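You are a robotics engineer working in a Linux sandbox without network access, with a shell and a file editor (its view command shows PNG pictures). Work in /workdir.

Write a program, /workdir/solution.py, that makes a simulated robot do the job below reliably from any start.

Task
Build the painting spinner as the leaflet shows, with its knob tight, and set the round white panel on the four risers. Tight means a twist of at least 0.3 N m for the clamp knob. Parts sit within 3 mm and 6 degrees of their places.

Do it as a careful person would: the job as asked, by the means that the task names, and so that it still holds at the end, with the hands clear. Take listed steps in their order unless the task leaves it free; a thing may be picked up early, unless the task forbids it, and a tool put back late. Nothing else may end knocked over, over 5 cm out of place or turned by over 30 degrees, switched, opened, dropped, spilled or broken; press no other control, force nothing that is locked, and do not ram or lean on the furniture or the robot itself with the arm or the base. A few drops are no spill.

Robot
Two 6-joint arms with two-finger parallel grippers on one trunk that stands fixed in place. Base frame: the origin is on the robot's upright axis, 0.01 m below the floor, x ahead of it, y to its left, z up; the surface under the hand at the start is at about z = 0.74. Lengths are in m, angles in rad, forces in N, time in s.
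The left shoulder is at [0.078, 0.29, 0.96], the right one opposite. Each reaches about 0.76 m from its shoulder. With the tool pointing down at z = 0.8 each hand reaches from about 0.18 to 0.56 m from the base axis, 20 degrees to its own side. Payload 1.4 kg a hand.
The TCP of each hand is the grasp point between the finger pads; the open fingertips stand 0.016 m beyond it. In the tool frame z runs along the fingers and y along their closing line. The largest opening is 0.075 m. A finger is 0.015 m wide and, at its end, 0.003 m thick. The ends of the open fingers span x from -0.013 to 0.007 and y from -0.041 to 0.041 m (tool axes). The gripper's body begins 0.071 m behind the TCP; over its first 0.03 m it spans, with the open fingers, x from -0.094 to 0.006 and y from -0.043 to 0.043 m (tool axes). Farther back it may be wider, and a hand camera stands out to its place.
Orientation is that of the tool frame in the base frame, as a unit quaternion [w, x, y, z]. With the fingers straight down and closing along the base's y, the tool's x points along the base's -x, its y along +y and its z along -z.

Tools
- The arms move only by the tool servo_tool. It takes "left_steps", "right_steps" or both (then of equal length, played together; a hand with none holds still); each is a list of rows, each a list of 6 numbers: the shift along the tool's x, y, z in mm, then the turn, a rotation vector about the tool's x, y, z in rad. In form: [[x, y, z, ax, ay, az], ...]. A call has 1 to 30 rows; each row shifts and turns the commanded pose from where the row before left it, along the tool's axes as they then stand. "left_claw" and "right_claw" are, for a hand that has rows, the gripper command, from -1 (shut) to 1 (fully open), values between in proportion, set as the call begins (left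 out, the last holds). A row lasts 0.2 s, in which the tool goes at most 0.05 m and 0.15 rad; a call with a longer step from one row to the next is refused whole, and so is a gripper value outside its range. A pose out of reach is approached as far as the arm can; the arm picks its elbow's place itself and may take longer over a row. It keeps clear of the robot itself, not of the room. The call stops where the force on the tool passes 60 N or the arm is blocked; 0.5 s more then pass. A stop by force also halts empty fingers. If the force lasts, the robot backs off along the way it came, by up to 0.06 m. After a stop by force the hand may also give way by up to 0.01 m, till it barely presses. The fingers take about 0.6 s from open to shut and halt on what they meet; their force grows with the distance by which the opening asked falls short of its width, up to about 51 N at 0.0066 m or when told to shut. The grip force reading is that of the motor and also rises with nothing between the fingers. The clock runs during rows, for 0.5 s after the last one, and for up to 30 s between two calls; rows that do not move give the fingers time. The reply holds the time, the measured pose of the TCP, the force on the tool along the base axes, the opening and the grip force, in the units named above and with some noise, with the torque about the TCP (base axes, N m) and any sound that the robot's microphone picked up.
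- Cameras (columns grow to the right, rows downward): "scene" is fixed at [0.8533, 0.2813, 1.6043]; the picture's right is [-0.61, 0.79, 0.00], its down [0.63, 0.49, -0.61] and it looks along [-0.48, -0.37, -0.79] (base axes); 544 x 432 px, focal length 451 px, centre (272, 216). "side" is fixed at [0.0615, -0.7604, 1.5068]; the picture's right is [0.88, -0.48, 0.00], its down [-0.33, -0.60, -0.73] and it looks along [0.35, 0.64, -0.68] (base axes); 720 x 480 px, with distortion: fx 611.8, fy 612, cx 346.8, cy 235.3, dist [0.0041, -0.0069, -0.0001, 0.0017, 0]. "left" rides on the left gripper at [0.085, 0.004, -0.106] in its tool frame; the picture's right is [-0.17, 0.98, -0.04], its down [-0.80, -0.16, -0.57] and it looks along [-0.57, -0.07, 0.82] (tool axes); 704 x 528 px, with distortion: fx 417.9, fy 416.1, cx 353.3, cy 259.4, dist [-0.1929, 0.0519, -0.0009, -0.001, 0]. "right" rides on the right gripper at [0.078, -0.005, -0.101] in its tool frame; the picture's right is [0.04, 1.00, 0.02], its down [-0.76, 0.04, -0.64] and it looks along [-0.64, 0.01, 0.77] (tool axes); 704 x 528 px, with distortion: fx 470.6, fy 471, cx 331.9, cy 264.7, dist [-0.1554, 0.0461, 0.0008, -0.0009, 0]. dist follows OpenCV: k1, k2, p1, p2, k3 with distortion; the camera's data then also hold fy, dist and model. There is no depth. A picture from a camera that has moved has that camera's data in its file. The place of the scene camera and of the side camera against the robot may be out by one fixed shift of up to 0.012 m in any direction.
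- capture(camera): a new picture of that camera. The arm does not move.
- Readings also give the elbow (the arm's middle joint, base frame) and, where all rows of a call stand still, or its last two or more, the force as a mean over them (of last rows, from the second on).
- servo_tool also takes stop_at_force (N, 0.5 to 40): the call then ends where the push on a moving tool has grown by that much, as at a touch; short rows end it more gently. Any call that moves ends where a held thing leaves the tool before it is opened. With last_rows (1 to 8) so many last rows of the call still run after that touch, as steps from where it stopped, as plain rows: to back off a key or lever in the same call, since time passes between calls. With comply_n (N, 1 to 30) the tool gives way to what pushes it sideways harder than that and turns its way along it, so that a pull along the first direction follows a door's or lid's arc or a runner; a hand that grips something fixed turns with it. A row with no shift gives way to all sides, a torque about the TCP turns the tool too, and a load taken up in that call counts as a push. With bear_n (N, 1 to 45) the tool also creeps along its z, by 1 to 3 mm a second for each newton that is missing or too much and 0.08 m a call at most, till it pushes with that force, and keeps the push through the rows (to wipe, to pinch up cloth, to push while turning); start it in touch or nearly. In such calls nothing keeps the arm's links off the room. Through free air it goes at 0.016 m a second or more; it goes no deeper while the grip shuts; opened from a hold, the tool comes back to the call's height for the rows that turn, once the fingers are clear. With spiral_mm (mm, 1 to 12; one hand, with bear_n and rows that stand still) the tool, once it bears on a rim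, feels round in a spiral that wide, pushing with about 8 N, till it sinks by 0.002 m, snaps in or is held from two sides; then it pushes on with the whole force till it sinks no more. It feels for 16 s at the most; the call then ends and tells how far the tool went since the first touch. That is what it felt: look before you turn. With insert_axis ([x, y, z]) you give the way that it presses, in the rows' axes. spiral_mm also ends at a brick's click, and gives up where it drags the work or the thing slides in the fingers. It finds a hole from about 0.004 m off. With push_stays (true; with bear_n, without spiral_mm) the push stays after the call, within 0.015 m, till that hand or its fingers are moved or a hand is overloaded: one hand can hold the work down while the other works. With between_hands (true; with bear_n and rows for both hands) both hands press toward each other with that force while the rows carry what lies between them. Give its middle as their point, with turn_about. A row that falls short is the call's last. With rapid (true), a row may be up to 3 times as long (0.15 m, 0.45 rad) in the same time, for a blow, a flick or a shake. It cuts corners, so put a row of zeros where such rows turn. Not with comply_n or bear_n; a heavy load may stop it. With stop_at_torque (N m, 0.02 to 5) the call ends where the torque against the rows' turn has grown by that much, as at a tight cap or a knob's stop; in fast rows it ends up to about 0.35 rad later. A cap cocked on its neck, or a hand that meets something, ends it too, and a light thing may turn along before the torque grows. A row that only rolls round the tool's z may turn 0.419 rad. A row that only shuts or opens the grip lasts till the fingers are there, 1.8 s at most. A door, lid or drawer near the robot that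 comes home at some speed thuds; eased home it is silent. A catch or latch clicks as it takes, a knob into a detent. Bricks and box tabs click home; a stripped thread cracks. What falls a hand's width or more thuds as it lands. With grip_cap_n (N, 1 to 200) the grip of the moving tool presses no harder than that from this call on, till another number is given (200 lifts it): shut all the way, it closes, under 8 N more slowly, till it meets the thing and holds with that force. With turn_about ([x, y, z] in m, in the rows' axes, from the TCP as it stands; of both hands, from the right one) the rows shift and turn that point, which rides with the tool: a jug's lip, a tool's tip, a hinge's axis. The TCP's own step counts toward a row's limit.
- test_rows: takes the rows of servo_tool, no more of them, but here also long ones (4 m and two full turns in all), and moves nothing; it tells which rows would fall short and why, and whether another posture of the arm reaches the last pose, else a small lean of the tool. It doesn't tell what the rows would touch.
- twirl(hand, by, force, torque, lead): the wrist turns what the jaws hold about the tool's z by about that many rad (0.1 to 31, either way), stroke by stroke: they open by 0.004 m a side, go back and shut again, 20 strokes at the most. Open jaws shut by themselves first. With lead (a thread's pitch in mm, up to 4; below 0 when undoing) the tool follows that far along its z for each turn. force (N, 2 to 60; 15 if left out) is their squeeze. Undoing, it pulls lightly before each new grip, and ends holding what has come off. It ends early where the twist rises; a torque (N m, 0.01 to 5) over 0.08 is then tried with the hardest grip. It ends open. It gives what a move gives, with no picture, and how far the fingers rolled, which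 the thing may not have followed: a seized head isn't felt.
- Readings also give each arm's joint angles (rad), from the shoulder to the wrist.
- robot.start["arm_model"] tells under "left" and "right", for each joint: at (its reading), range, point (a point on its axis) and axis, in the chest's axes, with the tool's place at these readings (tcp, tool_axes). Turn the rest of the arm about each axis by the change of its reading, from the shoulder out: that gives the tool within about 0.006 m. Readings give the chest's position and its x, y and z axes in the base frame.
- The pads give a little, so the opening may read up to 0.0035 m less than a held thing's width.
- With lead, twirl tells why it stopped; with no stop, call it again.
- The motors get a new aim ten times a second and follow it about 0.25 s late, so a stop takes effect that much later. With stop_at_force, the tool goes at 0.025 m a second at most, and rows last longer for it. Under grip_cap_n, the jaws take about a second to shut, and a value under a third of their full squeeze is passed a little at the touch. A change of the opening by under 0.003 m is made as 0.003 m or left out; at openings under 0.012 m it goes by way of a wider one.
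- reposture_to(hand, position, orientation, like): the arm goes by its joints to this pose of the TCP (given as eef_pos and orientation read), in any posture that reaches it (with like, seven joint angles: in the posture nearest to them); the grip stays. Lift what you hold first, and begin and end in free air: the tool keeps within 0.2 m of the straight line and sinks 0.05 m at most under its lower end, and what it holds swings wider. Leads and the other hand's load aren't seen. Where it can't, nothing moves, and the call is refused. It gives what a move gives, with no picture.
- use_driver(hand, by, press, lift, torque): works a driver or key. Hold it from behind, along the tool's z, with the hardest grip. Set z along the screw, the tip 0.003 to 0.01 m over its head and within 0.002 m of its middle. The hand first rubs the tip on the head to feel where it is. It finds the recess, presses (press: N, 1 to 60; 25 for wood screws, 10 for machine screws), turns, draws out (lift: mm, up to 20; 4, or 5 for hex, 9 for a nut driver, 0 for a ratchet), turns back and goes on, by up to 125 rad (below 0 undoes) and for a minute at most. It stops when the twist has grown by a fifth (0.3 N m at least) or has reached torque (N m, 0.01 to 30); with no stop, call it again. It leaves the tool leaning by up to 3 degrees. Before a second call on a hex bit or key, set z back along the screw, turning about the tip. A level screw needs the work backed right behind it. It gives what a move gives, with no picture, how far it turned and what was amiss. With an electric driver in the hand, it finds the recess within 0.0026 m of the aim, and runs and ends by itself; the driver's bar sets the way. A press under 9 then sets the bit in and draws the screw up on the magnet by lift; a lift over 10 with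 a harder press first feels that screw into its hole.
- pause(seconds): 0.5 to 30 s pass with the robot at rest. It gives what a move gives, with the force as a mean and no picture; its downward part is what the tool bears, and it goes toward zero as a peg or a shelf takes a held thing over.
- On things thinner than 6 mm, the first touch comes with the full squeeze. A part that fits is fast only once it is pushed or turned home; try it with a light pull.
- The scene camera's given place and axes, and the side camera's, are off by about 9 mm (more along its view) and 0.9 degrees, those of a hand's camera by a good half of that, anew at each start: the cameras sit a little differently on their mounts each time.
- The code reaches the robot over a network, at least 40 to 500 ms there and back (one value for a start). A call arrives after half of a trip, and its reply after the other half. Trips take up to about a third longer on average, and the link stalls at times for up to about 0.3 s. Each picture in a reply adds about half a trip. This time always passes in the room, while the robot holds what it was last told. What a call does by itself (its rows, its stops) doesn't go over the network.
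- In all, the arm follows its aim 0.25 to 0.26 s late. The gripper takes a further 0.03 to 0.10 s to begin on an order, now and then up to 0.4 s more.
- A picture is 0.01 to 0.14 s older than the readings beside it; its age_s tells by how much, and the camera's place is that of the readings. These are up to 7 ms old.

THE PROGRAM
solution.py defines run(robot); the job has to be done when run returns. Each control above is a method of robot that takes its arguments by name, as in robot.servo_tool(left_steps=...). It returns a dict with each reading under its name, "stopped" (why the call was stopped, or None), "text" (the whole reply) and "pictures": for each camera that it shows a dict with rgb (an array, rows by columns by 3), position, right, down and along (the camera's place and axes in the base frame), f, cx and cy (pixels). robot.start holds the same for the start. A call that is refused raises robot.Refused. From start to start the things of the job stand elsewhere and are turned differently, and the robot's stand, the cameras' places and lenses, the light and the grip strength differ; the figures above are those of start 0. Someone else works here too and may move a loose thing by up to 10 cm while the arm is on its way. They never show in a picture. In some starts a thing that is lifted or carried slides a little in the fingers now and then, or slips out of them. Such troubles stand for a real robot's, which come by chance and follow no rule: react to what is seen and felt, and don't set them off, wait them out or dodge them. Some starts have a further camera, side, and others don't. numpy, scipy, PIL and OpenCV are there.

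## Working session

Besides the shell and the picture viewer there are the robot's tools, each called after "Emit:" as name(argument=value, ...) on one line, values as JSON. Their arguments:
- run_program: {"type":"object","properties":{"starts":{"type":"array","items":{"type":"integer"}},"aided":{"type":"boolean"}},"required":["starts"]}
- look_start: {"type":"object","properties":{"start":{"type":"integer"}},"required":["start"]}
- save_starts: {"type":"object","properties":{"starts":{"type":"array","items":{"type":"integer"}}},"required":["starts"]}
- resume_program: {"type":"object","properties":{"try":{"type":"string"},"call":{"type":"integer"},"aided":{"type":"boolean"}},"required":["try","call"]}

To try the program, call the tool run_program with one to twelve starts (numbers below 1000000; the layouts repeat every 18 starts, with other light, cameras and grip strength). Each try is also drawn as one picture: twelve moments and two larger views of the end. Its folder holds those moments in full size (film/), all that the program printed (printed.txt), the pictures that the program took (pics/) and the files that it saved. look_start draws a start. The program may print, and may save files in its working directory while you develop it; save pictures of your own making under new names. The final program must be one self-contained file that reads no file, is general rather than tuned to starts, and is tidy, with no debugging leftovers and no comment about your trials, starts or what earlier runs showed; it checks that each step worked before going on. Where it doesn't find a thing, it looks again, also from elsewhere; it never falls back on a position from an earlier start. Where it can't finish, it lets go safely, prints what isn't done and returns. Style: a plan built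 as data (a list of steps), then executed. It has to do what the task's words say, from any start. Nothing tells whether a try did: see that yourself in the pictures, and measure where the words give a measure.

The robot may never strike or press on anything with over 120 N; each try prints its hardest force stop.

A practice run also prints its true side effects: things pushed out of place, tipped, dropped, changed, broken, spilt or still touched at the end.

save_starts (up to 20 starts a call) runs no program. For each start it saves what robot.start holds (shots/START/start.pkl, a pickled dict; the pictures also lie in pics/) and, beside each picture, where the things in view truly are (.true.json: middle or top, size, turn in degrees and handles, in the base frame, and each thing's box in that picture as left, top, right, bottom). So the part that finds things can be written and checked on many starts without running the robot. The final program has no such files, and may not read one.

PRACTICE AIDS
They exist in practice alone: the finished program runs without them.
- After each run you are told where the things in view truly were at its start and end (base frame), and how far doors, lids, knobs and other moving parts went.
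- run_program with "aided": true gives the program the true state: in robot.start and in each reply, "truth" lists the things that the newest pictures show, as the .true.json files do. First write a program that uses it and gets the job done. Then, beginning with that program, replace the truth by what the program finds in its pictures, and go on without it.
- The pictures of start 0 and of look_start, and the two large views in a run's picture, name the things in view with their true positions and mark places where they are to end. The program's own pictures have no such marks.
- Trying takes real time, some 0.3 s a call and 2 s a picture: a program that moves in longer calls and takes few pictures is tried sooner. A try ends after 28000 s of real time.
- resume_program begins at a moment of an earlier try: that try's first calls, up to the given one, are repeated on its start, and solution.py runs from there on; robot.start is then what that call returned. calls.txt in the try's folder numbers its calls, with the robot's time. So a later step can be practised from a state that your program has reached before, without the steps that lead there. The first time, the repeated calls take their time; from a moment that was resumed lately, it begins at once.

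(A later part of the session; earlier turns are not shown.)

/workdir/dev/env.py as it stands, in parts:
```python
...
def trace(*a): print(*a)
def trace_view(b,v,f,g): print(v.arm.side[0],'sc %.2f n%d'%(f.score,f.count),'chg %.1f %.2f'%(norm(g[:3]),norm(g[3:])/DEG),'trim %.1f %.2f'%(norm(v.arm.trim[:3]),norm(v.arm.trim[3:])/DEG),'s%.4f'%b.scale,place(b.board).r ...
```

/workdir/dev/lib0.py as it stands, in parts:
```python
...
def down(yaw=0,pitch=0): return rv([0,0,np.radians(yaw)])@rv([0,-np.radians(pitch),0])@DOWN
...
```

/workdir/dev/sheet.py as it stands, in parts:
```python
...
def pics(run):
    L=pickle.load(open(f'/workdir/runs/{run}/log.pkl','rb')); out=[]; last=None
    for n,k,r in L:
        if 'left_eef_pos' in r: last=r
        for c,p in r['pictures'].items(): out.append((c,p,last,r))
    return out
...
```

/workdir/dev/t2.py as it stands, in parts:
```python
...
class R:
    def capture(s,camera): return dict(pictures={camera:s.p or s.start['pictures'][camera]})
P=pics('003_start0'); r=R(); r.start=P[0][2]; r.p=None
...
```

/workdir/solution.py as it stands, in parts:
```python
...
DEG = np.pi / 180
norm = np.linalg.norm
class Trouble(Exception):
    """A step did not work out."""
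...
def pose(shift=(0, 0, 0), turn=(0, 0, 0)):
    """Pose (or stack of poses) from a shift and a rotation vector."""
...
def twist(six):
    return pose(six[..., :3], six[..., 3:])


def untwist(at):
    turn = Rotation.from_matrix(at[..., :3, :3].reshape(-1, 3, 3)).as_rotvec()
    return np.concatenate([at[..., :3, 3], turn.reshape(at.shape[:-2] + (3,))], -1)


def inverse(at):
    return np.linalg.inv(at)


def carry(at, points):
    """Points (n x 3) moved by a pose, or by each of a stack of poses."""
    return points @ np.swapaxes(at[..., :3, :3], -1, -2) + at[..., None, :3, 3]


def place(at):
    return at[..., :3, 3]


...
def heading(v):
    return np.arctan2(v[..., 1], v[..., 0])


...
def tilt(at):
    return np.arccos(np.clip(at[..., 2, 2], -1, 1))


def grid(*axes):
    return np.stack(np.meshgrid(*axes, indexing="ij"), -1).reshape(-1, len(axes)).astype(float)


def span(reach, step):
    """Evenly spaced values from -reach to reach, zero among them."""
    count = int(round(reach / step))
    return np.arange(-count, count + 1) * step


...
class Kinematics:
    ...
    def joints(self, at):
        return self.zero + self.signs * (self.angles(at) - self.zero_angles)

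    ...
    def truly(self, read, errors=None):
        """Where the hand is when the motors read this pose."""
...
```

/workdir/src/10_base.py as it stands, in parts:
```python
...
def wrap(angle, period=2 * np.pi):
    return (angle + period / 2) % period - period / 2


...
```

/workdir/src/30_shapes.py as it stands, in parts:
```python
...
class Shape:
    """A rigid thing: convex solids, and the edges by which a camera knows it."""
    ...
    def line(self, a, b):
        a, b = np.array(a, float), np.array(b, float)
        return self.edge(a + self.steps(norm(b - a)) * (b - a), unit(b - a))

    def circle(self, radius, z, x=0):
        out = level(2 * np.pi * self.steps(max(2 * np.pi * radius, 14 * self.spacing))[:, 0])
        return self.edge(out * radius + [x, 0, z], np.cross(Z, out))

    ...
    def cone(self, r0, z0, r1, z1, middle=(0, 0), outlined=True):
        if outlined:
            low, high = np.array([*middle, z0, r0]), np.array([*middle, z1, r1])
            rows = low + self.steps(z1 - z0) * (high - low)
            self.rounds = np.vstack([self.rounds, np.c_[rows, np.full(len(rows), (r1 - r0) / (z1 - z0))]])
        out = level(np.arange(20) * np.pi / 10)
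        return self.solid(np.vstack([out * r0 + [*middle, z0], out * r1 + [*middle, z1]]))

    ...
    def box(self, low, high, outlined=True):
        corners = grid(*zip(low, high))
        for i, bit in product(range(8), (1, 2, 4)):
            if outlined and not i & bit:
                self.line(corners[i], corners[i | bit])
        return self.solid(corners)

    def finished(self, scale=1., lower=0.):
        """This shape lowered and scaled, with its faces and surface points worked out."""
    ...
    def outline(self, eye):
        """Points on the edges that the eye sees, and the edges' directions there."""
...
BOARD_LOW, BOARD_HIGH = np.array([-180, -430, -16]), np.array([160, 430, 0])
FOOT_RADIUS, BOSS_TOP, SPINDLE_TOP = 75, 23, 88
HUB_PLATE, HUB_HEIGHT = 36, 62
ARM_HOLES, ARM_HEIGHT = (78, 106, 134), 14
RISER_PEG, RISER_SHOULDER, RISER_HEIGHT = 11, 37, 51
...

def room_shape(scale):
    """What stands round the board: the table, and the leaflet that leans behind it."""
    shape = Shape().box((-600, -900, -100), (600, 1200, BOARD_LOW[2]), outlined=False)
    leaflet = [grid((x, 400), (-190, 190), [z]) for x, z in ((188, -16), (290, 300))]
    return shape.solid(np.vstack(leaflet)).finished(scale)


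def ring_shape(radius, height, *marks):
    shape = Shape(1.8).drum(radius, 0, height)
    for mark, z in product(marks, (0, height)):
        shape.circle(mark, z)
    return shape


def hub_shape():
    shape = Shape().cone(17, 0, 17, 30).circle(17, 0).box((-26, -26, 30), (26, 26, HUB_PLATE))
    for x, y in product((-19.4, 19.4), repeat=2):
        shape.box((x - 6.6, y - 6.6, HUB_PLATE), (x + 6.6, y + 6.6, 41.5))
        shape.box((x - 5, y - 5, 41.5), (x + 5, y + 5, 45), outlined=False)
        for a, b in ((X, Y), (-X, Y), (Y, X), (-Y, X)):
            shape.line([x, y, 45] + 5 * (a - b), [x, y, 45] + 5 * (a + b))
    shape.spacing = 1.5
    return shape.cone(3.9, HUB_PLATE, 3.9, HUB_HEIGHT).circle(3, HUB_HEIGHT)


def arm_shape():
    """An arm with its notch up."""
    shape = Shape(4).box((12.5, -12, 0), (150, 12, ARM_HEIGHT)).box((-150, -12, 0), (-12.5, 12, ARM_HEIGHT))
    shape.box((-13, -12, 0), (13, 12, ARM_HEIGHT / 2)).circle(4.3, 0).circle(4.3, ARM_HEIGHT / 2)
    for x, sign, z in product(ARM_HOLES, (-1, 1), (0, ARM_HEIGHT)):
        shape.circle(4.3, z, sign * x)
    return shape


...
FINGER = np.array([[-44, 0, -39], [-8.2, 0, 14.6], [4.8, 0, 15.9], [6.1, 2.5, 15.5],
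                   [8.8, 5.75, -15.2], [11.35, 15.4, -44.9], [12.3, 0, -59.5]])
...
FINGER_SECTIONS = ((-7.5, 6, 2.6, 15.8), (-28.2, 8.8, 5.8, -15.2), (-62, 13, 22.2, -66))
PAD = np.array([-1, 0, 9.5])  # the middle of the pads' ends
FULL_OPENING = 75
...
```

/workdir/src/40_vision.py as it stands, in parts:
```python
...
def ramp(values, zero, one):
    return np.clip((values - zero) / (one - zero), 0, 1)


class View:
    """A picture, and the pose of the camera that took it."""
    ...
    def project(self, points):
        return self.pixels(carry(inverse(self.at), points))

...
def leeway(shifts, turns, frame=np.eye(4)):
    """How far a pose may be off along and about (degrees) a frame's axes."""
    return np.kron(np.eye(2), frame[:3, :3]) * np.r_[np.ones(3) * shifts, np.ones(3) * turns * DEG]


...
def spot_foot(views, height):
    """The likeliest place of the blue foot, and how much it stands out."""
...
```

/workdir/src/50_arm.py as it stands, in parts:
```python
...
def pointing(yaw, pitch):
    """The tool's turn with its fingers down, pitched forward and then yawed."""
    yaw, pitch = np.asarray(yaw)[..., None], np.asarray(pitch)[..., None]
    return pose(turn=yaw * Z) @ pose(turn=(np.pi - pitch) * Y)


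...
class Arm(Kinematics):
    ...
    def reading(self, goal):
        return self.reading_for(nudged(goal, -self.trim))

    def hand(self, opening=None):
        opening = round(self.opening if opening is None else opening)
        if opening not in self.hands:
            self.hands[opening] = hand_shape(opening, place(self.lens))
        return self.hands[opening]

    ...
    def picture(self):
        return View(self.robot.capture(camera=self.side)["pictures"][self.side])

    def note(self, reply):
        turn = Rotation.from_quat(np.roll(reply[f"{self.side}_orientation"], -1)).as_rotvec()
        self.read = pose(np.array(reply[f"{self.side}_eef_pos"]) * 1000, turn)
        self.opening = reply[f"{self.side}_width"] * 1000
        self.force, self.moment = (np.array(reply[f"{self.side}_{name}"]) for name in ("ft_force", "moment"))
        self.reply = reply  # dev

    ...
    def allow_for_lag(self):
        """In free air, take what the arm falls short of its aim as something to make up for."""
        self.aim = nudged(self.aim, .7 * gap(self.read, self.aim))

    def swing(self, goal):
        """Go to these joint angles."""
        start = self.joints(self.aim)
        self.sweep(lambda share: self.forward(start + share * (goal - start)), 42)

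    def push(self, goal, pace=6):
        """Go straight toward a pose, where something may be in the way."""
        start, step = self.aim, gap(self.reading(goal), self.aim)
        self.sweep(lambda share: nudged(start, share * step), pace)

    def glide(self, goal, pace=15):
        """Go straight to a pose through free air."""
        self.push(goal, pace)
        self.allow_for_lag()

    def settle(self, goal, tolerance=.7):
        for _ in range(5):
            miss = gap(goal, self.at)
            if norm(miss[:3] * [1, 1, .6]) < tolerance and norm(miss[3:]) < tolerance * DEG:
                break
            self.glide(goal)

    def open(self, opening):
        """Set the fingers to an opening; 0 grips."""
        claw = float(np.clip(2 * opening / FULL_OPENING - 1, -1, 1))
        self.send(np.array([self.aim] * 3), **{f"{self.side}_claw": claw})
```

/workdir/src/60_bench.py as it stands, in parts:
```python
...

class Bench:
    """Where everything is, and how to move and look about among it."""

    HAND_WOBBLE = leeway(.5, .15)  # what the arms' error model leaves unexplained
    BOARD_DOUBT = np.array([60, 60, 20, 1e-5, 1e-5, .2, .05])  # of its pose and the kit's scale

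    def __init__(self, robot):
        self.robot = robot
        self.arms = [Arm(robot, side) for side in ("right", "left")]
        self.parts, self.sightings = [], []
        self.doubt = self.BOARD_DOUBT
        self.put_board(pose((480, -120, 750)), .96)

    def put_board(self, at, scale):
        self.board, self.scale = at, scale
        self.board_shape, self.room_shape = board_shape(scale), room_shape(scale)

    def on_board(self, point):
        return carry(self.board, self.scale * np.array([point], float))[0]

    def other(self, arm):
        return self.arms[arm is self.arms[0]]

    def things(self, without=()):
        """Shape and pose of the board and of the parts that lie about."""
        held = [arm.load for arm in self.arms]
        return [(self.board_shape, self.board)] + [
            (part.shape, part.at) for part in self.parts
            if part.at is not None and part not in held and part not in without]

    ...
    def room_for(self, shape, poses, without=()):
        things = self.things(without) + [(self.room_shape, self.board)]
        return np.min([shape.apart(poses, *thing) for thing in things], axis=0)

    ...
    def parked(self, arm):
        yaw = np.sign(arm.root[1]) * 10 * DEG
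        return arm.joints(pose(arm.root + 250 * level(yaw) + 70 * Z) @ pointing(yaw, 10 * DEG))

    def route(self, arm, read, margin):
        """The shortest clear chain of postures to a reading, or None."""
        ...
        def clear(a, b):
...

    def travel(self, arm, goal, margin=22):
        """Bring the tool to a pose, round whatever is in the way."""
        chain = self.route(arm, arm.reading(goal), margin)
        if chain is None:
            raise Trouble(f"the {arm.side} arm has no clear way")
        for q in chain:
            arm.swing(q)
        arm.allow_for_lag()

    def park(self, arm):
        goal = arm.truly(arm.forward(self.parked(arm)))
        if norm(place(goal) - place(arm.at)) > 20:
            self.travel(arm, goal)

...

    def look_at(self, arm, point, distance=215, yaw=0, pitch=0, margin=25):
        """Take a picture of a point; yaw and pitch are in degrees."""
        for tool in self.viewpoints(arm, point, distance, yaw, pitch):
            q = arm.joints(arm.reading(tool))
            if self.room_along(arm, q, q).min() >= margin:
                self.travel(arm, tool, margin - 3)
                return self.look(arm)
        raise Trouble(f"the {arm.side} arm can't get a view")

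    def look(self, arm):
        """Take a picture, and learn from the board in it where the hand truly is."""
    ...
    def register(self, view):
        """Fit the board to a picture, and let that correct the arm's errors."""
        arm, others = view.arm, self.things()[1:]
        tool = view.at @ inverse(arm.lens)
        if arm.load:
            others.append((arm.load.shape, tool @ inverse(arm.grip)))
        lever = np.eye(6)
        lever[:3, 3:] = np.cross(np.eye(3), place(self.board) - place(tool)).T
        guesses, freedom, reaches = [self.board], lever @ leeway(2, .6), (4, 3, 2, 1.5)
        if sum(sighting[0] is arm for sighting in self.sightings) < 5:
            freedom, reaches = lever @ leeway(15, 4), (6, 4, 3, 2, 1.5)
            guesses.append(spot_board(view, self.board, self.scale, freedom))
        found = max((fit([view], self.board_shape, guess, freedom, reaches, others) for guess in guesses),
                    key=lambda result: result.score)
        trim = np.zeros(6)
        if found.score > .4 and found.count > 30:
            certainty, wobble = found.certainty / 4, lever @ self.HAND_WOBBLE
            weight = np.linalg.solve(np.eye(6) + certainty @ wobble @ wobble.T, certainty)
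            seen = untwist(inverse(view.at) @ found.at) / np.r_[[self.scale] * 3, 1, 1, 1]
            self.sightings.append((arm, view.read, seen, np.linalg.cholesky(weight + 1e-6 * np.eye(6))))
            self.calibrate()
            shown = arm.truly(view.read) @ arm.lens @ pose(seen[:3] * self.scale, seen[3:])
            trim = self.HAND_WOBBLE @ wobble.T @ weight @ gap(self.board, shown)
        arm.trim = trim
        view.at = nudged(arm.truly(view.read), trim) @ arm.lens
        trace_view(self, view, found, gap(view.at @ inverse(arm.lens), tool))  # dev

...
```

View /tmp/a.png

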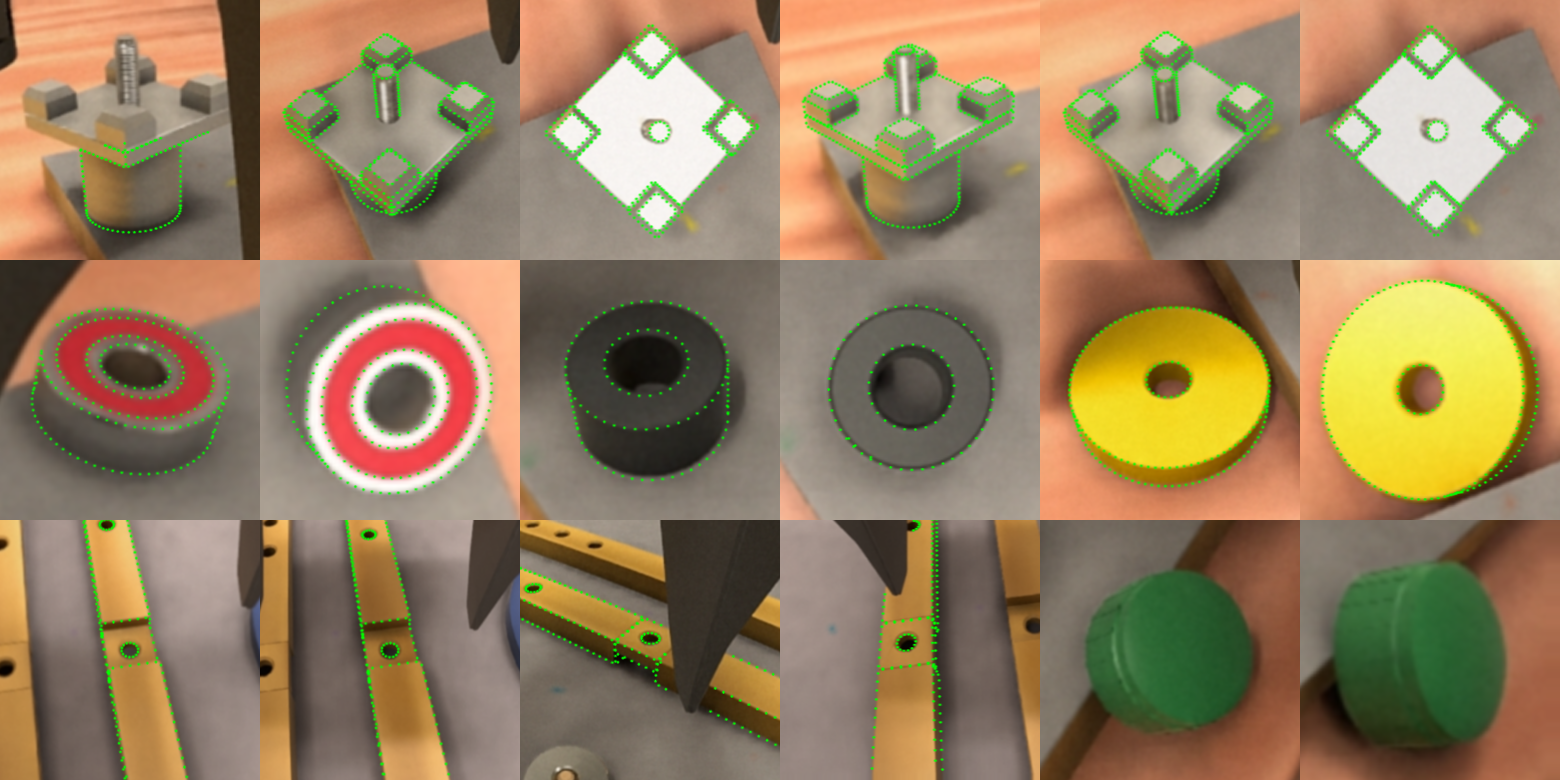

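```bash
cd /workdir; python - <<'E'
s=open('src/30_shapes.py').read()
a=s.index('def hub_shape'); b=s.index('def arm_shape')
s=s[:a]+'''def hub_shape():
    shape = Shape().cone(17.5, 0, 17.5, 33.7).circle(17.5, 0).box((-26, -26, 33.7), (26, 26, HUB_PLATE))
    for x, y in product((-19.3, 19.3), repeat=2):
        shape.box((x - 6.7, y - 6.7, HUB_PLATE), (x + 6.7, y + 6.7, 44.8))
        shape.box((x - 4.7, y - 4.7, 44.8), (x + 4.7, y + 4.7, 47.8), outlined=False)
        for a, b in ((X, Y), (-X, Y), (Y, X), (-Y, X)):
            shape.line([x, y, 47.8] + 4.7 * (a - b), [x, y, 47.8] + 4.7 * (a + b))
    shape.spacing = 1.5
    return shape.cone(3.9, HUB_PLATE, 3.9, HUB_HEIGHT).circle(3, HUB_HEIGHT)


'''+s[b:]
s=s.replace("HUB_PLATE, HUB_HEIGHT = 36, 62","HUB_PLATE, HUB_HEIGHT = 38, 62")
s=s.replace('''def room_shape(scale):
    """What stands round the board: the table, and the leaflet that leans behind it."""
    shape = Shape().box((-600, -900, -100), (600, 1200, BOARD_LOW[2]), outlined=False)''','''def room_shape(scale, clutter):
    """The table, raised by the height of what may lie on it unseen, and the leaflet behind the board."""
    shape = Shape().box((-600, -900, -100), (600, 1200, BOARD_LOW[2] + clutter), outlined=False)''')
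s=s.replace("PAD = np.array([-1, 0, 9.5])","PAD = np.array([-1, 0, 11])")
s=s.replace('''def ring_shape(radius, height, *marks):
    shape = Shape(1.8)''','''def ring_shape(radius, height, *marks):
    shape = Shape(max(1.8, radius / 22))''')
open('src/30_shapes.py','w').write(s)

s=open('src/60_bench.py').read()
s=s.replace('''        self.doubt = self.BOARD_DOUBT
''','''        self.doubt, self.clutter = self.BOARD_DOUBT, 110
''').replace("room_shape(scale)","room_shape(scale, self.clutter)")
s=s.replace('''            freedom, reaches = lever @ leeway(15, 4), (6, 4, 3, 2, 1.5)
''','''            freedom = lever @ leeway(12, 4) if self.sightings else leeway(22, [3, 3, 7])
            reaches = (6, *reaches)
''')
s+='''
    def find_board(self):
        """Place the board roughly by its blue foot, in the first pictures or in further ones."""
        views = [View(picture) for picture in self.robot.start["pictures"].values()]
        for arm in self.arms:
            self.park(arm)
        for inward in (15, 35, 55, 0):
            spot, merit = spot_foot(views, place(self.board)[2])
            if merit > 1.4:
                return self.put_board(pose(spot), self.scale)
            for arm in self.arms:
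                q = self.parked(arm)
                arm.swing(q - np.sign(arm.root[1]) * inward * DEG * np.eye(6)[0])
                views.append(arm.picture())
                arm.swing(q)
        raise Trouble("the spinner's foot is not to be seen")

    def survey(self):
        """Look over the table from many sides, which also calibrates the arms."""
        self.find_board()
        views = []
        for arm in self.arms:
            for x, y, *how in SURVEY[arm.side]:
                views.append(self.look_at(arm, self.on_board((x, y, 0)), *how))
            self.park(arm)
        for view in views:
            self.sightings = [sighting for sighting in self.sightings if sighting[1] is not view.read]
            view.at = view.arm.truly(view.read) @ view.arm.lens
            self.register(view)
        for arm in self.arms:
            arm.trim = np.zeros(6)
            if sum(sighting[0] is arm for sighting in self.sightings) < 5:
                raise Trouble(f"the {arm.side} camera doesn't make out the board")
        self.doubt, self.clutter = self.doubt * 1e-4, 0
        self.put_board(self.board, self.scale)
        return views
'''
s=s.replace('''class Bench:''','''# First looks: a point on the board, the camera's distance, and the tool's yaw and pitch.
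SURVEY = {
    "right": ((-20, 0, 380, 0, 0), (-20, -120, 330, 50, -10), (0, -280, 350, 0, 0), (-20, -60, 300, -50, 10),
              (0, 0, 300, 0, 20), (0, 40, 280, 40, -10), (0, 160, 320, -20, 0), (0, 0, 280, -20, -20)),
    "left": ((-20, 100, 400, 0, 0), (0, 60, 320, -40, 10), (0, 120, 320, 50, 10), (0, 0, 330, 0, 20),
             (-110, 220, 300, 0, -10), (90, 250, 300, 0, -10), (90, 420, 300, -40, -10), (-110, 420, 300, -60, -10)),
}


class Bench:''')
open('src/60_bench.py','w').write(s)
E
cat > src/45_parts.py <<'E'


# ---------------------------------------------------------------- parts

@dataclass(eq=False)
class Kind:
    """What a part is like, at the kit's full size."""
    name: str
    shape: object  # makes its Shape
    width: float  # between the fingers
    height: float
    tips: float  # height of the fingertips over its underside when it is held
    sides: int = 0  # in how many turns about its axis it looks the same; 0 for all
    reversible: bool = False  # whether both faces are alike


COLLAR = Kind("spacer collar", lambda: ring_shape(14, 16, 7), 28, 16, 3.5, reversible=True)
BEARING = Kind("ball bearing", lambda: ring_shape(19, 12, 7, 9.7, 15.8), 38, 12, 2.5, reversible=True)
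SHIELD = Kind("drip shield", lambda: ring_shape(28, 10, 6.5), 56, 10, 2, reversible=True)
HUB = Kind("hub", hub_shape, 52, HUB_HEIGHT, 28, sides=4)
ARM = Kind("spinner arm", arm_shape, 24, ARM_HEIGHT, 2.5, sides=2)
WASHER = Kind("washer", lambda: ring_shape(15, 3, 4.5), 30, 3, -2.5, reversible=True)
KNOB = Kind("clamp knob", knob_shape, 32, 17, 4)
RISER = Kind("riser", riser_shape, 26, RISER_HEIGHT, 18)
PANEL = Kind("panel", lambda: ring_shape(100, 12), 12, 12, 0, reversible=True)


class Part:
    """One part of the kit. Its frame is in its middle, z along its axis."""

    def __init__(self, kind, scale, at=None):
        self.kind, self.at = kind, at
        self.shape = kind.shape().finished(scale, kind.height / 2)
        self.width, self.height, self.scale = kind.width * scale, kind.height * scale, scale
        self.fitted = False

    def grips(self):
        """Poses of the tool in this part's frame, and what speaks against each."""
        if self.kind is PANEL:
            turns = pose(turn=np.arange(36)[:, None] * 10 * DEG * Z)[:, None] @ pose(turn=Y * np.pi / 2)
            tools = turns @ pose((18 - self.shape.size) * Z, np.array([[1], [-1]]) * Z * np.pi / 2)
            return tools.reshape(-1, 4, 4), np.zeros(72)
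        sides = self.kind.sides or 24
        offsets = (-70, -48, 48, 70) if self.kind is ARM else (0,)
        yaw, pitch, offset = grid(np.arange(sides) * 2 * np.pi / sides, span(56, 8) * DEG, offsets).T
        tools = pose(offset[:, None] * X) @ pointing(yaw, pitch) @ pose(-PAD)
        lift = self.kind.tips * self.scale - self.height / 2 - carry(tools, FINGER[1:3])[..., 2].min(1)
        return pose(lift[:, None] * Z) @ tools, ((pitch - 8 * DEG) / (30 * DEG)) ** 2 + np.abs(offset) / 50

    def turns(self, at):
        """The poses in which this part looks as in the given one."""
        sides = self.kind.sides or 24
        poses = at @ pose(turn=np.arange(sides)[:, None] * 2 * np.pi / sides * Z)
        return np.concatenate([poses, poses @ pose(turn=np.pi * X)]) if self.kind.reversible else poses
E
cat > src/70_hands.py <<'E'


# ---------------------------------------------------------------- handling

APPROACH = 45  # length of the straight way to and from a grip
SPREAD = 20  # by how much the fingers open beyond a part's width


def raised(at, by):
    return pose(np.multiply.outer(by, Z)) @ at


def backed(tool, by):
    return tool @ pose(np.multiply.outer(by, -Z))


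@dataclass
class Carry:
    """Which arm takes a part, by which grip, and to which pose."""
    arm: Arm
    grip: np.ndarray
    goal: np.ndarray


class Hands(Bench):
    """Takes parts and puts them down."""

    def strain(self, arm, tools, rise):
        """How awkward these tool poses are, with the ways back and up from them; inf if out of reach."""
        read = arm.reading(tools)
        slack = np.min([arm.slack(arm.joints(at)) for at in (read, raised(read, rise), backed(read, APPROACH))], axis=0)
        lean = np.arccos(np.clip(-tools[..., 2, 2], -1, 1))
        return np.where(slack > .05, 3 * ramp(slack, .35, .05) ** 2 + (lean / (50 * DEG)) ** 2, np.inf)

    def squeeze(self, arm, part, tool):
        """How tight it is round the open hand at this grip; inf if it doesn't fit."""
        poses = np.concatenate([raised(tool, [3, 8]), backed(raised(tool, 3), [20, APPROACH])])
        gaps = self.room_for(arm.hand(min(part.width + SPREAD, FULL_OPENING)), poses, [part])
        return 2 * ramp(gaps[1:].min(), 8, 2) if gaps.min() > 2 else np.inf

    def plan(self, part, goals, rise, start=None):
        """The easiest way to take a part to one of some poses from above, or None."""
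        start = part.at if start is None else start
        grips, drawbacks = part.grips()
        best, least = None, np.inf
        for arm in self.arms:
            taking = drawbacks + self.strain(arm, start @ grips, 25)
            usable = np.flatnonzero(np.isfinite(taking))
            if not len(usable):
                continue
            costs = taking[usable] + self.strain(arm, goals[:, None] @ grips[usable], rise)
            checked = set()
            for _ in range(400):
                row, column = np.unravel_index(costs.argmin(), costs.shape)
                grip = grips[usable[column]]
                if costs[row, column] >= least:
                    break
                if column not in checked:
                    checked.add(column)
                    costs[:, column] += self.squeeze(arm, part, start @ grip)
                    continue
                cost = costs[row, column] + self.squeeze(arm, part, goals[row] @ grip)
                costs[row, column] = np.inf
                if cost < least:
                    best, least = Carry(arm, grip, goals[row]), cost - .2
        trace("plan", part.kind.name, best and (best.arm.side, round(least, 2), untwist(best.grip).round(2)))  # dev
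        return best

    def look_at_load(self, arm):
        """See how the part sits in the fingers."""
        view, part = self.look(arm), arm.load
        expected = arm.at @ inverse(arm.grip)
        found = fit([view], part.shape, expected, leeway([2, .4, 2], [.7, 3, .7], arm.at), (8, 6, 4, 3, 2, 1.5))
        trace_fit("held", [view], part, found, arm.at[:3, :3].T @ gap(found.at, expected).reshape(2, 3).T * [1, 1 / DEG])  # dev
        arm.grip = inverse(found.at) @ arm.at
        return view

    def take(self, part, arm, grip):
        self.park(self.other(arm))
        arm.open(FULL_OPENING)
        self.travel(arm, backed(part.at @ grip, APPROACH))
        view = self.look(arm)
        found = fit([view], part.shape, part.at, leeway([3, 3, .3], [1, 1, 3]), (6, 4, 3, 2, 1.5), self.things([part]))
        trace_fit("before", [view], part, found, gap(found.at, part.at))  # dev
        part.at = found.at
        arm.open(part.width + SPREAD)
        arm.glide(backed(part.at @ grip, 25))
        arm.glide(raised(part.at @ grip, 3))
        arm.settle(part.at @ grip, 1)
        arm.open(0)
        trace("gripped", arm.opening, part.width, gap(part.at @ grip, arm.at), arm.reply[arm.side + "_grasp_force"])  # dev
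        slip = untwist(inverse(part.at @ grip) @ arm.at) * [1, 0, 1, 0, 1, 0]
        arm.load, arm.grip = part, grip @ twist(slip)
        arm.glide(raised(arm.at, 25), 8)
        self.look_at_load(arm)

    def let_go(self, arm):
        part = arm.load
        part.at, arm.load = arm.at @ inverse(arm.grip), None
        arm.open(part.width + SPREAD)
        arm.glide(backed(raised(arm.at, 3), APPROACH))
E
mkdir -p dev; cat > dev/harness.py <<'E'

# ================================================================ development harness
import pickle as _pk, time as _tm, os as _os, traceback as _tb
np.set_printoptions(precision=2,suppress=True,linewidth=220)
class _D: calls=0; t=0; n=0; truth={}; f=None; last=None; bench=None; w0=_tm.time()
def trace(*a):
    if _D.f is None: _D.f=open('trace.txt','a')
    print('%d t%.0f'%(_D.calls,_D.t),*[('%.2f'%x if isinstance(x,float) else str(x).replace('\n','')) for x in a],file=_D.f,flush=True)
def _show(v,items,z=1):
    im=cv2.resize(v.image.clip(0,255).astype(np.uint8),None,fx=z,fy=z,interpolation=cv2.INTER_CUBIC)
    for it in items:
        for u in v.outline(*it)[1]: cv2.circle(im,tuple(np.round(((u+.5)*z-.5)*16).astype(int).tolist()),11,(0,255,0),-1,cv2.LINE_AA,4)
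    return im
def trace_view(b,v,f,g):
    _D.bench=b
    trace('view',v.arm.side[0],'sc %.2f n%d'%(f.score,f.count),'chg %.1f %.2f'%(norm(g[:3]),norm(g[3:])/DEG),'trim %.1f %.2f'%(norm(v.arm.trim[:3]),norm(v.arm.trim[3:])/DEG),'s%.4f'%b.scale)
    if not hasattr(v,'call'): v.call=_D.calls; v.pic=_D.pic
    _os.makedirs('views',exist_ok=True)
    _pk.dump(dict(pic={k:x for k,x in v.pic.items() if k!='rgb'},png=cv2.imencode('.png',v.pic['rgb'])[1],at=v.at,clear=cv2.imencode('.png',v.clear.astype(np.uint8))[1],board=b.board,scale=b.scale,side=v.arm.side,lens=v.arm.lens,read=v.read,grip=v.arm.grip,parts=[(p.kind.name,p.at,p is v.arm.load) for p in b.parts]),open('views/%04d.pkl'%v.call,'wb'))
def trace_fit(tag,views,part,f,*more):
    _D.n+=1; _os.makedirs('fits',exist_ok=True)
    trace('fit#%d'%_D.n,tag,part.kind.name,'sc %.2f n%d'%(f.score,f.count),place(f.at).round(1),'tilt %.1f'%(tilt(f.at)/DEG),*[np.array(m).T.ravel() for m in more])
    v=views[-1]; p=place(f.at); z=float(np.clip(260/(2*min(part.shape.size*1.5+8,130)*v.focal[0]/norm(place(v.at)-p)),.37,4)); u=v.project(p[None])[0]
    im=cv2.getRectSubPix(_show(v,[(part.shape,f.at)],z),(260,260),tuple((np.clip(u,130/z,np.maximum(130/z,np.array(v.image.shape[1::-1])-130/z))*z).tolist()))[::-1,::-1].copy()
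    cv2.putText(im,'%d c%d %s %.2f'%(_D.n,_D.calls,tag,f.score),(3,14),0,.5,(0,255,255),1); cv2.imwrite('fits/%03d.jpg'%_D.n,im[...,::-1])
def true_of(word):
    return [(t['centre'],t['yaw'],t['tilt']) for t in _D.last.get('truth',[]) if word in t['name']]
class _Pk(_pk.Pickler):
    def persistent_id(s,o):
        if isinstance(o,_Robot): return 'robot'
        if isinstance(o,View): return 'none'
        if isinstance(o,Kind) or (isinstance(o,type) and globals().get(o.__name__) is o and o is not Rotation): return [k for k,v in globals().items() if v is o][0]
def checkpoint(b,tag=''):
    _os.makedirs('states',exist_ok=True)
    for a in b.arms: a.hands={}
    with open('states/%d.pkl'%_D.calls,'wb') as f: _Pk(f,2).dump(b)
    trace('CHECKPOINT',tag,'wall %.0f cpu %.0f'%(_tm.time()-_D.w0,_tm.process_time()))
def restore(robot,blob):
    import io,base64,zlib
    u=_pk.Unpickler(io.BytesIO(zlib.decompress(base64.b64decode(blob)))); u.persistent_load=lambda k:robot if k=='robot' else None if k=='none' else globals()[k]
    b=u.load()
    for a in b.arms:
        if 'left_eef_pos' in robot.start: old=a.read; a.note(robot.start); trace('restored',gap(old,a.read))
    b.put_board(b.board,b.scale)
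    for p in b.parts: p.shape=Part(p.kind,b.scale).shape
    return b
class _Robot:
    def __init__(s,r): s.r=r; s.start=r.start; s.Refused=r.Refused; _D.last=r.start
    def __getattr__(s,n):
        def call(**k):
            r=getattr(s.r,n)(**k); _D.calls+=1; _D.t=r.get('time_s',_D.t)
            if 'truth' in r: _D.last=r
            if n=='capture': _D.pic=r['pictures'][k['camera']]
            odd=[(a,r[a]) for a in r if not a.startswith(('left_','right_','chest','left joints','right joints')) and a not in('text','time_s','truth','pictures') and r[a]]
            if odd: trace('ODD',odd)
            extra=[l for l in r.get('text','').split('\n') if l.split(':')[0] not in r and n!='capture' and l.strip()]
            if extra: trace('TEXT',extra)
            return r
        return call
E
cat > build.py <<'E'
"""build.py            -> clean solution.py
   build.py dev [script] [state.pkl] -> with the harness"""
import glob,sys,re,base64,zlib,os
os.chdir('/workdir')
src=''.join(open(f).read() for f in sorted(glob.glob('src/*.py')))
if len(sys.argv)==1:
    src=''.join(l for l in src.splitlines(True) if not l.rstrip().endswith('# dev'))
else:
    src+=open('dev/harness.py').read()+'STATE=None\n'
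    for a in sys.argv[2:]:
        if a.endswith('.pkl'): src+='STATE=%r\n_D.calls=%s\n'%(base64.b64encode(zlib.compress(open(a,'rb').read())).decode(),os.path.basename(a)[:-4])
        else: src+=open(a).read()
compile(src,'solution.py','exec'); open('solution.py','w').write(src); print(len(src.splitlines()),'lines',len(src),'chars')
E
cat > dev/x1.py <<'E'
def from_truth(b,T):
    r=np.array(sorted(t['centre'] for t in T if 'riser' in t['name']))*1e3; f=[t for t in T if 'foot' in t['name']][0]
    W=b.board@inverse(pose([f['centre'][0]*1e3,f['centre'][1]*1e3,f['foot_top_z'][0]*1e3],Z*heading(r[-1]-r[0])))
    for k in(COLLAR,BEARING,SHIELD,HUB,ARM,WASHER,KNOB,RISER,PANEL):
        for t in sorted(T,key=lambda t:(t['tilt'],t['centre'])):
            if t['name'].endswith(k.name):
                at=W@pose(np.array(t['centre'])*1e3,Z*t['yaw']*DEG)@pose(turn=X*t['tilt']*DEG)
                if k is KNOB and t['tilt']>5: at=pose(place(at))@pose(-place(b.board))@b.board@pose(turn=-Y*t['tilt']*DEG)
                b.parts.append(Part(k,b.scale,at))
def insert(b,part,goal,depth):
    c=b.plan(part,part.turns(goal),depth+20)
    if c is None:
        c=b.plan(part,part.turns(pose(b.on_board((-130,60,part.kind.height/2)))),25); a=c.arm; b.take(part,a,c.grip)
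        b.travel(a,raised(c.goal@a.grip,25)); a.glide(raised(c.goal@a.grip,5)); a.push(raised(c.goal@a.grip,-.5)); b.let_go(a); part.at=pose([*place(part.at)[:2],c.goal[2,3]])
        c=b.plan(part,part.turns(goal),depth+20)
    a=c.arm; b.take(part,a,c.grip)
    b.travel(a,raised(c.goal@a.grip,depth+20)); b.look_at_load(a)
    a.settle(raised(c.goal@a.grip,depth+4))
    def st(tag,h):
        e=gap(a.at@inverse(a.grip),raised(c.goal,h)); trace(tag,h,e[:3],e[3:]/DEG,'F',a.force,a.moment,true_of(part.kind.name.split()[-1]))
    st('hover',depth+4)
    for h in sorted({max(0.,depth-4),max(0.,depth-12),2.,0.,-2.,-4.},reverse=True):
        a.push(raised(c.goal@a.grip,h)); st('push',h)
        if gap(a.at@inverse(a.grip),raised(c.goal,h))[2]>8: break
    a.push(raised(a.at,0.)); b.let_go(a); trace('done',true_of(part.kind.name.split()[-1])); checkpoint(b,part.kind.name)
def run(robot):
    robot=_Robot(robot); b=Hands(robot); b.survey(); from_truth(b,robot.start['truth']); checkpoint(b,'survey')
    z=BOSS_TOP
    for p in b.parts[:4]:
        insert(b,p,pose(b.on_board((0,0,z+p.kind.height/2)),Z*(heading(place(b.board)-b.arms[0].root)+np.pi/4)),(SPINDLE_TOP-z)*b.scale); z+=p.kind.height
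E
python build.py dev dev/x1.py
```

```text
1194 lines 57675 chars
```

Emit:
run_program(starts=[0], aided=true)

```text
start 0: the program crashed; ended at 104 s after 64 calls; force stops 0; side effects: none; picture: runs/006_start0/film.png
truly, at the start (base frame, m): spacer collar middle [0.31, 0.21, 0.762], turned -139.0 degrees; ball bearing middle [0.575, 0.118, 0.761], turned -116.0 degrees; drip shield middle [0.402, 0.273, 0.745], turned -113.0 degrees; spinner hub middle [0.524, 0.235, 0.784], turned -151.0 degrees; wide washer middle [0.403, 0.102, 0.77], turned -97.0 degrees; spinner arm middle [0.454, -0.03, 0.762], turned -170.0 degrees; spinner arm middle [0.44, 0.025, 0.762], turned -170.0 degrees; panel riser middle [0.363, -0.305, 0.783], turned -17.0 degrees; panel riser middle [0.415, -0.3, 0.783], turned 21.0 degrees; panel riser middle [0.467, -0.295, 0.783], turned 154.0 degrees; panel riser middle [0.519, -0.291, 0.783], turned -67.0 degrees; round painting panel middle [0.501, -0.424, 0.813], turned -15.0 degrees; clamp knob middle [0.263, 0.065, 0.756], turned 131.0 degrees; spinner foot middle [0.464, -0.158, 0.796], turned -85.0 degrees; spinner work board middle [0.455, -0.159, 0.773], turned -85.0 degrees
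truly, at the end (base frame, m): spacer collar middle [0.464, -0.158, 0.785], turned 93.0 degrees; ball bearing middle [0.575, 0.118, 0.761], turned -116.0 degrees; drip shield middle [0.402, 0.273, 0.745], turned -113.0 degrees; spinner hub middle [0.524, 0.235, 0.784], turned -151.0 degrees; wide washer middle [0.403, 0.102, 0.77], turned -97.0 degrees; spinner arm middle [0.454, -0.03, 0.762], turned -170.0 degrees; spinner arm middle [0.44, 0.025, 0.762], turned -170.0 degrees; panel riser middle [0.363, -0.305, 0.783], turned -17.0 degrees; panel riser middle [0.415, -0.3, 0.783], turned 21.0 degrees; panel riser middle [0.467, -0.295, 0.783], turned 154.0 degrees; panel riser middle [0.519, -0.291, 0.783], turned -67.0 degrees; round painting panel middle [0.501, -0.424, 0.813], turned -15.0 degrees; clamp knob middle [0.263, 0.065, 0.756], turned 131.0 degrees; spinner foot middle [0.464, -0.158, 0.796], turned -85.0 degrees; spinner work board middle [0.455, -0.159, 0.773], turned -85.0 degrees; spinner leaflet middle [0.761, -0.13, 0.872], turned -91.0 degrees
Traceback (most recent call last):
  File "solution.py", line 1194, in run
    insert(b,p,pose(b.on_board((0,0,z+p.kind.height/2)),Z*(heading(place(b.board)-b.arms[0].root)+np.pi/4)),(SPINDLE_TOP-z)*b.scale); z+=p.kind.height
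    ~~~~~~^^^^^^^^^^^^^^^^^^^^^^^^^^^^^^^^^^^^^^^^^^^^^^^^^^^^^^^^^^^^^^^^^^^^^^^^^^^^^^^^^^^^^^^^^^^^^^^^^^^^^^^^^^^^^^^^^^^^^^^^^^
  File "solution.py", line 1180, in insert
    a=c.arm; b.take(part,a,c.grip)
             ~~~~~~^^^^^^^^^^^^^^^
  File "solution.py", line 1082, in take
    self.park(self.other(arm))
    ~~~~~~~~~^^^^^^^^^^^^^^^^^
  File "solution.py", line 884, in park
    self.travel(arm, goal)
    ~~~~~~~~~~~^^^^^^^^^^^
  File "solution.py", line 876, in travel
    raise Trouble(f"the {arm.side} arm has no clear way")
<run_path>.Trouble: the right arm has no clear way
```

```bash
cd /workdir; cat runs/006_start0/trace.txt | sed '17,28d'; wc -l src/*
```

```text
6 t8 view r sc 0.65 n479 chg 12.3 3.91 trim 0.0 0.01 s0.9611
8 t11 view r sc 0.59 n412 chg 0.7 0.45 trim 0.0 0.13 s0.9500
10 t14 view r sc 0.57 n235 chg 1.1 0.59 trim 0.2 0.17 s0.9478
12 t18 view r sc 0.67 n468 chg 3.9 0.59 trim 0.3 0.05 s0.9419
14 t22 view r sc 0.62 n459 chg 1.5 0.21 trim 0.1 0.08 s0.9404
16 t25 view r sc 0.68 n367 chg 1.6 0.16 trim 0.5 0.09 s0.9422
18 t28 view r sc 0.73 n352 chg 0.6 0.15 trim 0.3 0.05 s0.9419
20 t30 view r sc 0.66 n395 chg 0.5 0.08 trim 0.4 0.05 s0.9423
23 t36 view l sc 0.63 n520 chg 8.3 2.73 trim 0.0 0.01 s0.9424
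25 t39 view l sc 0.63 n503 chg 5.2 0.65 trim 0.2 0.08 s0.9422
27 t44 view l sc 0.62 n410 chg 1.2 0.12 trim 0.3 0.06 s0.9434
29 t47 view l sc 0.63 n516 chg 2.9 0.11 trim 0.3 0.09 s0.9428
31 t50 view l sc 0.71 n264 chg 0.8 0.24 trim 0.3 0.08 s0.9427
33 t52 view l sc 0.59 n439 chg 1.1 0.29 trim 0.2 0.17 s0.9433
35 t55 view l sc 0.64 n273 chg 0.5 0.32 trim 0.2 0.12 s0.9423
37 t57 view l sc 0.69 n81 chg 1.6 0.24 trim 0.4 0.12 s0.9435
38 t62 view l sc 0.71 n264 chg 0.5 0.18 trim 0.5 0.17 s0.9441
38 t62 view l sc 0.59 n439 chg 0.2 0.12 trim 0.2 0.12 s0.9441
38 t62 view l sc 0.72 n272 chg 1.9 0.07 trim 0.4 0.13 s0.9456
38 t62 view l sc 0.69 n81 chg 0.3 0.12 trim 0.3 0.12 s0.9456
38 t62 CHECKPOINT survey wall 50 cpu 6
38 t62 plan spacer collar ('right', np.float64(1.26), array([ 5.78,  3.34, 11.77,  2.79,  0.75, -0.8 ]))
41 t70 view r sc 0.57 n36 chg 0.5 0.11 trim 0.1 0.04 s0.9456
41 t70 fit#1 before spacer collar sc 0.34 n118 [318.2 210.3 762.3] tilt 0.1 [-1.36  0.6   0.01  0.   -0.    0.  ]
49 t80 gripped 25.40 26.48 [ 0.54 -0.13  1.38 -0.   -0.   -0.  ] 50.60
51 t81 view r sc 0.75 n37 chg 0.5 0.12 trim 0.2 0.06 s0.9456
51 t81 fit#2 held spacer collar sc 0.71 n71 [317.1 209.7 784.4] tilt 0.4 [-1.45 -0.    0.9   0.04  0.32 -0.03]
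54 t89 view r sc 0.60 n217 chg 1.2 0.22 trim 0.5 0.16 s0.9456
54 t89 fit#3 held spacer collar sc 0.69 n71 [ 474.8 -155.9  870.2] tilt 0.4 [-0.07  0.04  0.08 -0.07 -0.08  0.05]
55 t90 hover 65.46 [0.08 0.02 0.95] [ 0.21  0.01 -0.07] F [-0.3  0.5  0.4] [ 0.03  0.02 -0.02] [([0.463, -0.156, 0.853], 94.0, 0)]
56 t92 push 57.46 [0.56 0.61 0.09] [-0.1  -0.2   0.13] F [0.3 0.2 0.8] [-0.05  0.04  0.  ] [([0.464, -0.157, 0.844], 94.0, 1)]
57 t93 push 49.46 [ 0.91 -1.85  0.33] [-0.38 -0.33 -0.05] F [0.  0.2 0.2] [-0.01  0.    0.03] [([0.464, -0.158, 0.836], 93.0, 1)]
58 t96 push 2.00 [ 0.79 -1.01 -0.27] [-0.38 -0.32 -0.06] F [ 0.5  0.5 -0.1] [-0.02  0.02 -0.02] [([0.464, -0.158, 0.788], 93.0, 1)]
59 t97 push 0.00 [ 0.59 -0.73  0.6 ] [-0.5  -0.25  0.01] F [-0.5  0.1  0.2] [-0.02  0.01 -0.03] [([0.464, -0.158, 0.787], 93.0, 1)]
60 t98 push -2.00 [ 0.71 -0.63  1.13] [-0.41 -0.31  0.04] F [1.2 0.7 4.3] [0.01 0.04 0.  ] [([0.464, -0.158, 0.785], 93.0, 1)]
61 t99 push -4.00 [ 0.7  -0.75  2.91] [-0.5  -0.25  0.01] F [-0.7  0.   4.1] [ 0.07  0.05 -0.02] [([0.464, -0.158, 0.785], 93.0, 1)]
64 t104 done [([0.464, -0.158, 0.785], 93.0, 0)]
64 t104 CHECKPOINT spacer collar wall 86 cpu 7
64 t104 plan ball bearing ('left', np.float64(2.86), array([ 3.92, -6.79, 11.96, -2.31,  1.33,  0.84]))
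   95 src/10_base.py
   97 src/20_kin.py
  195 src/30_shapes.py
  215 src/40_vision.py
   54 src/45_parts.py
  109 src/50_arm.py
  238 src/60_bench.py
  101 src/70_hands.py
 1104 total
```

View /workdir/runs/006_start0/film.png

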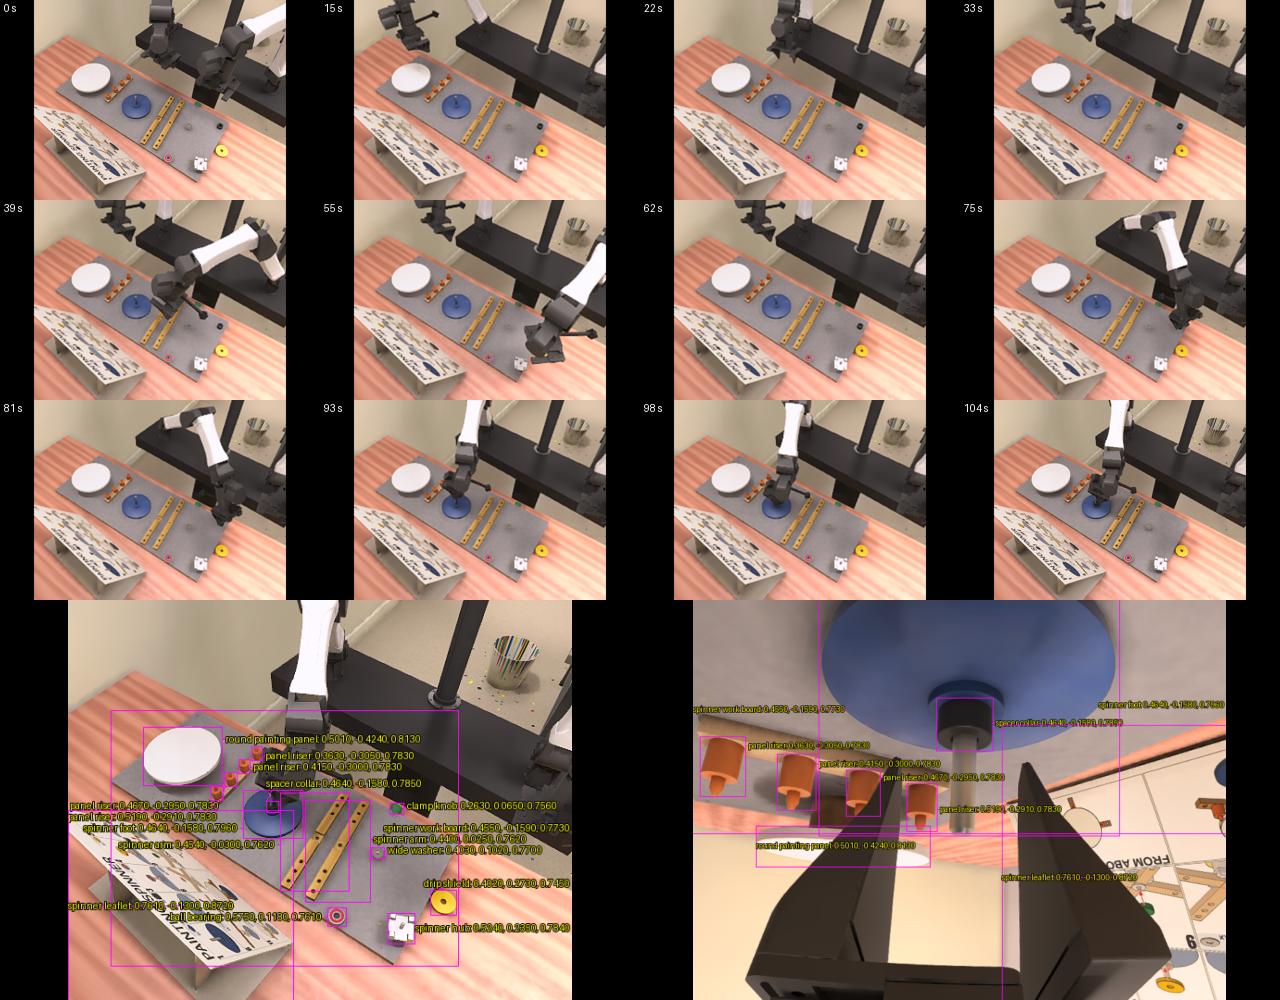

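```bash
cd /workdir; python - <<'E'
s=open('src/60_bench.py').read()
s=s.replace('''        chain = self.route(arm, arm.reading(goal), margin)
        if chain is None:
            raise Trouble(f"the {arm.side} arm has no clear way")
        for q in chain:
            arm.swing(q)
        arm.allow_for_lag()
''','''        for margin in (22, 12, 5):
            chain = self.route(arm, arm.reading(goal), margin)
            if chain is not None:
                for q in chain:
                    arm.swing(q)
                return arm.allow_for_lag()
        raise Trouble(f"the {arm.side} arm has no clear way")
''').replace("def travel(self, arm, goal, margin=22)","def travel(self, arm, goal)").replace("yaw=0, pitch=0, margin=25)","yaw=0, pitch=0)").replace(">= margin:\n                self.travel(arm, tool, margin - 3)",">= 22:\n                self.travel(arm, tool)")
open('src/60_bench.py','w').write(s)
s=open('src/70_hands.py').read()
s=s.replace("def let_go(self, arm):","def let_go(self, arm, rise=35):").replace("arm.glide(backed(raised(arm.at, 3), APPROACH))","arm.glide(raised(arm.at, rise))")
open('src/70_hands.py','w').write(s)
s=open('dev/x1.py').read()
s=s[:s.index('def run')].replace("b.let_go(a); trace('done'","b.let_go(a,depth+20); trace('done'").replace("2.,0.,-2.,-4.}","2.,-3.,-8.}")
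open('dev/x1.py','w').write(s)
E
cat > dev/x2.py <<'E'
def run(robot):
    robot=_Robot(robot); b=restore(robot,STATE)
    z=BOSS_TOP+16; yaw=Z*(heading(place(b.board)-b.arms[0].root)+np.pi/4)
    for p in b.parts[1:4]:
        insert(b,p,pose(b.on_board((0,0,z+p.kind.height/2)),yaw),(SPINDLE_TOP-z)*b.scale); z+=p.kind.height
    hub=b.parts[3]; a=b.arms[0]; b.park(b.arms[1])
    for i in(0,1):
        a.open(75); v=b.look_at(a,place(hub.at)); hub.at=pose(b.on_board((0,0,92)),Z*heading(hub.at[:3,0])); f=fit([v],hub.shape,hub.at,leeway([.5,.5,3],[1,1,5]),(5,3,2,1.5),b.things([hub])); trace_fit('hub',[v],hub,f,gap(f.at,hub.at)); hub.at=pose(b.on_board((0,0,92)),Z*heading(f.at[:3,0]))
        g=raised(hub.at,(HUB_PLATE-31+7)*b.scale)
        if i: g=g@pose(turn=Z*(np.round(wrap(heading(b.parts[4].at[:3,0])-heading(g[:3,0]))/(np.pi/2))+1)*np.pi/2)@pose(turn=X*np.pi)
        insert(b,b.parts[4+i],g,24*b.scale); b.park(b.arms[1])
    insert(b,b.parts[6],pose(b.on_board((0,0,114.5))),10*b.scale)
E
python build.py dev dev/x1.py dev/x2.py runs/006_start0/states/64.pkl; tail -3 runs/006_start0/calls.txt | cut -c1-200
```

```text
1204 lines 164385 chars
62 100.4 s servo_tool
63 101.9 s servo_tool
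64 103.7 s servo_tool
```

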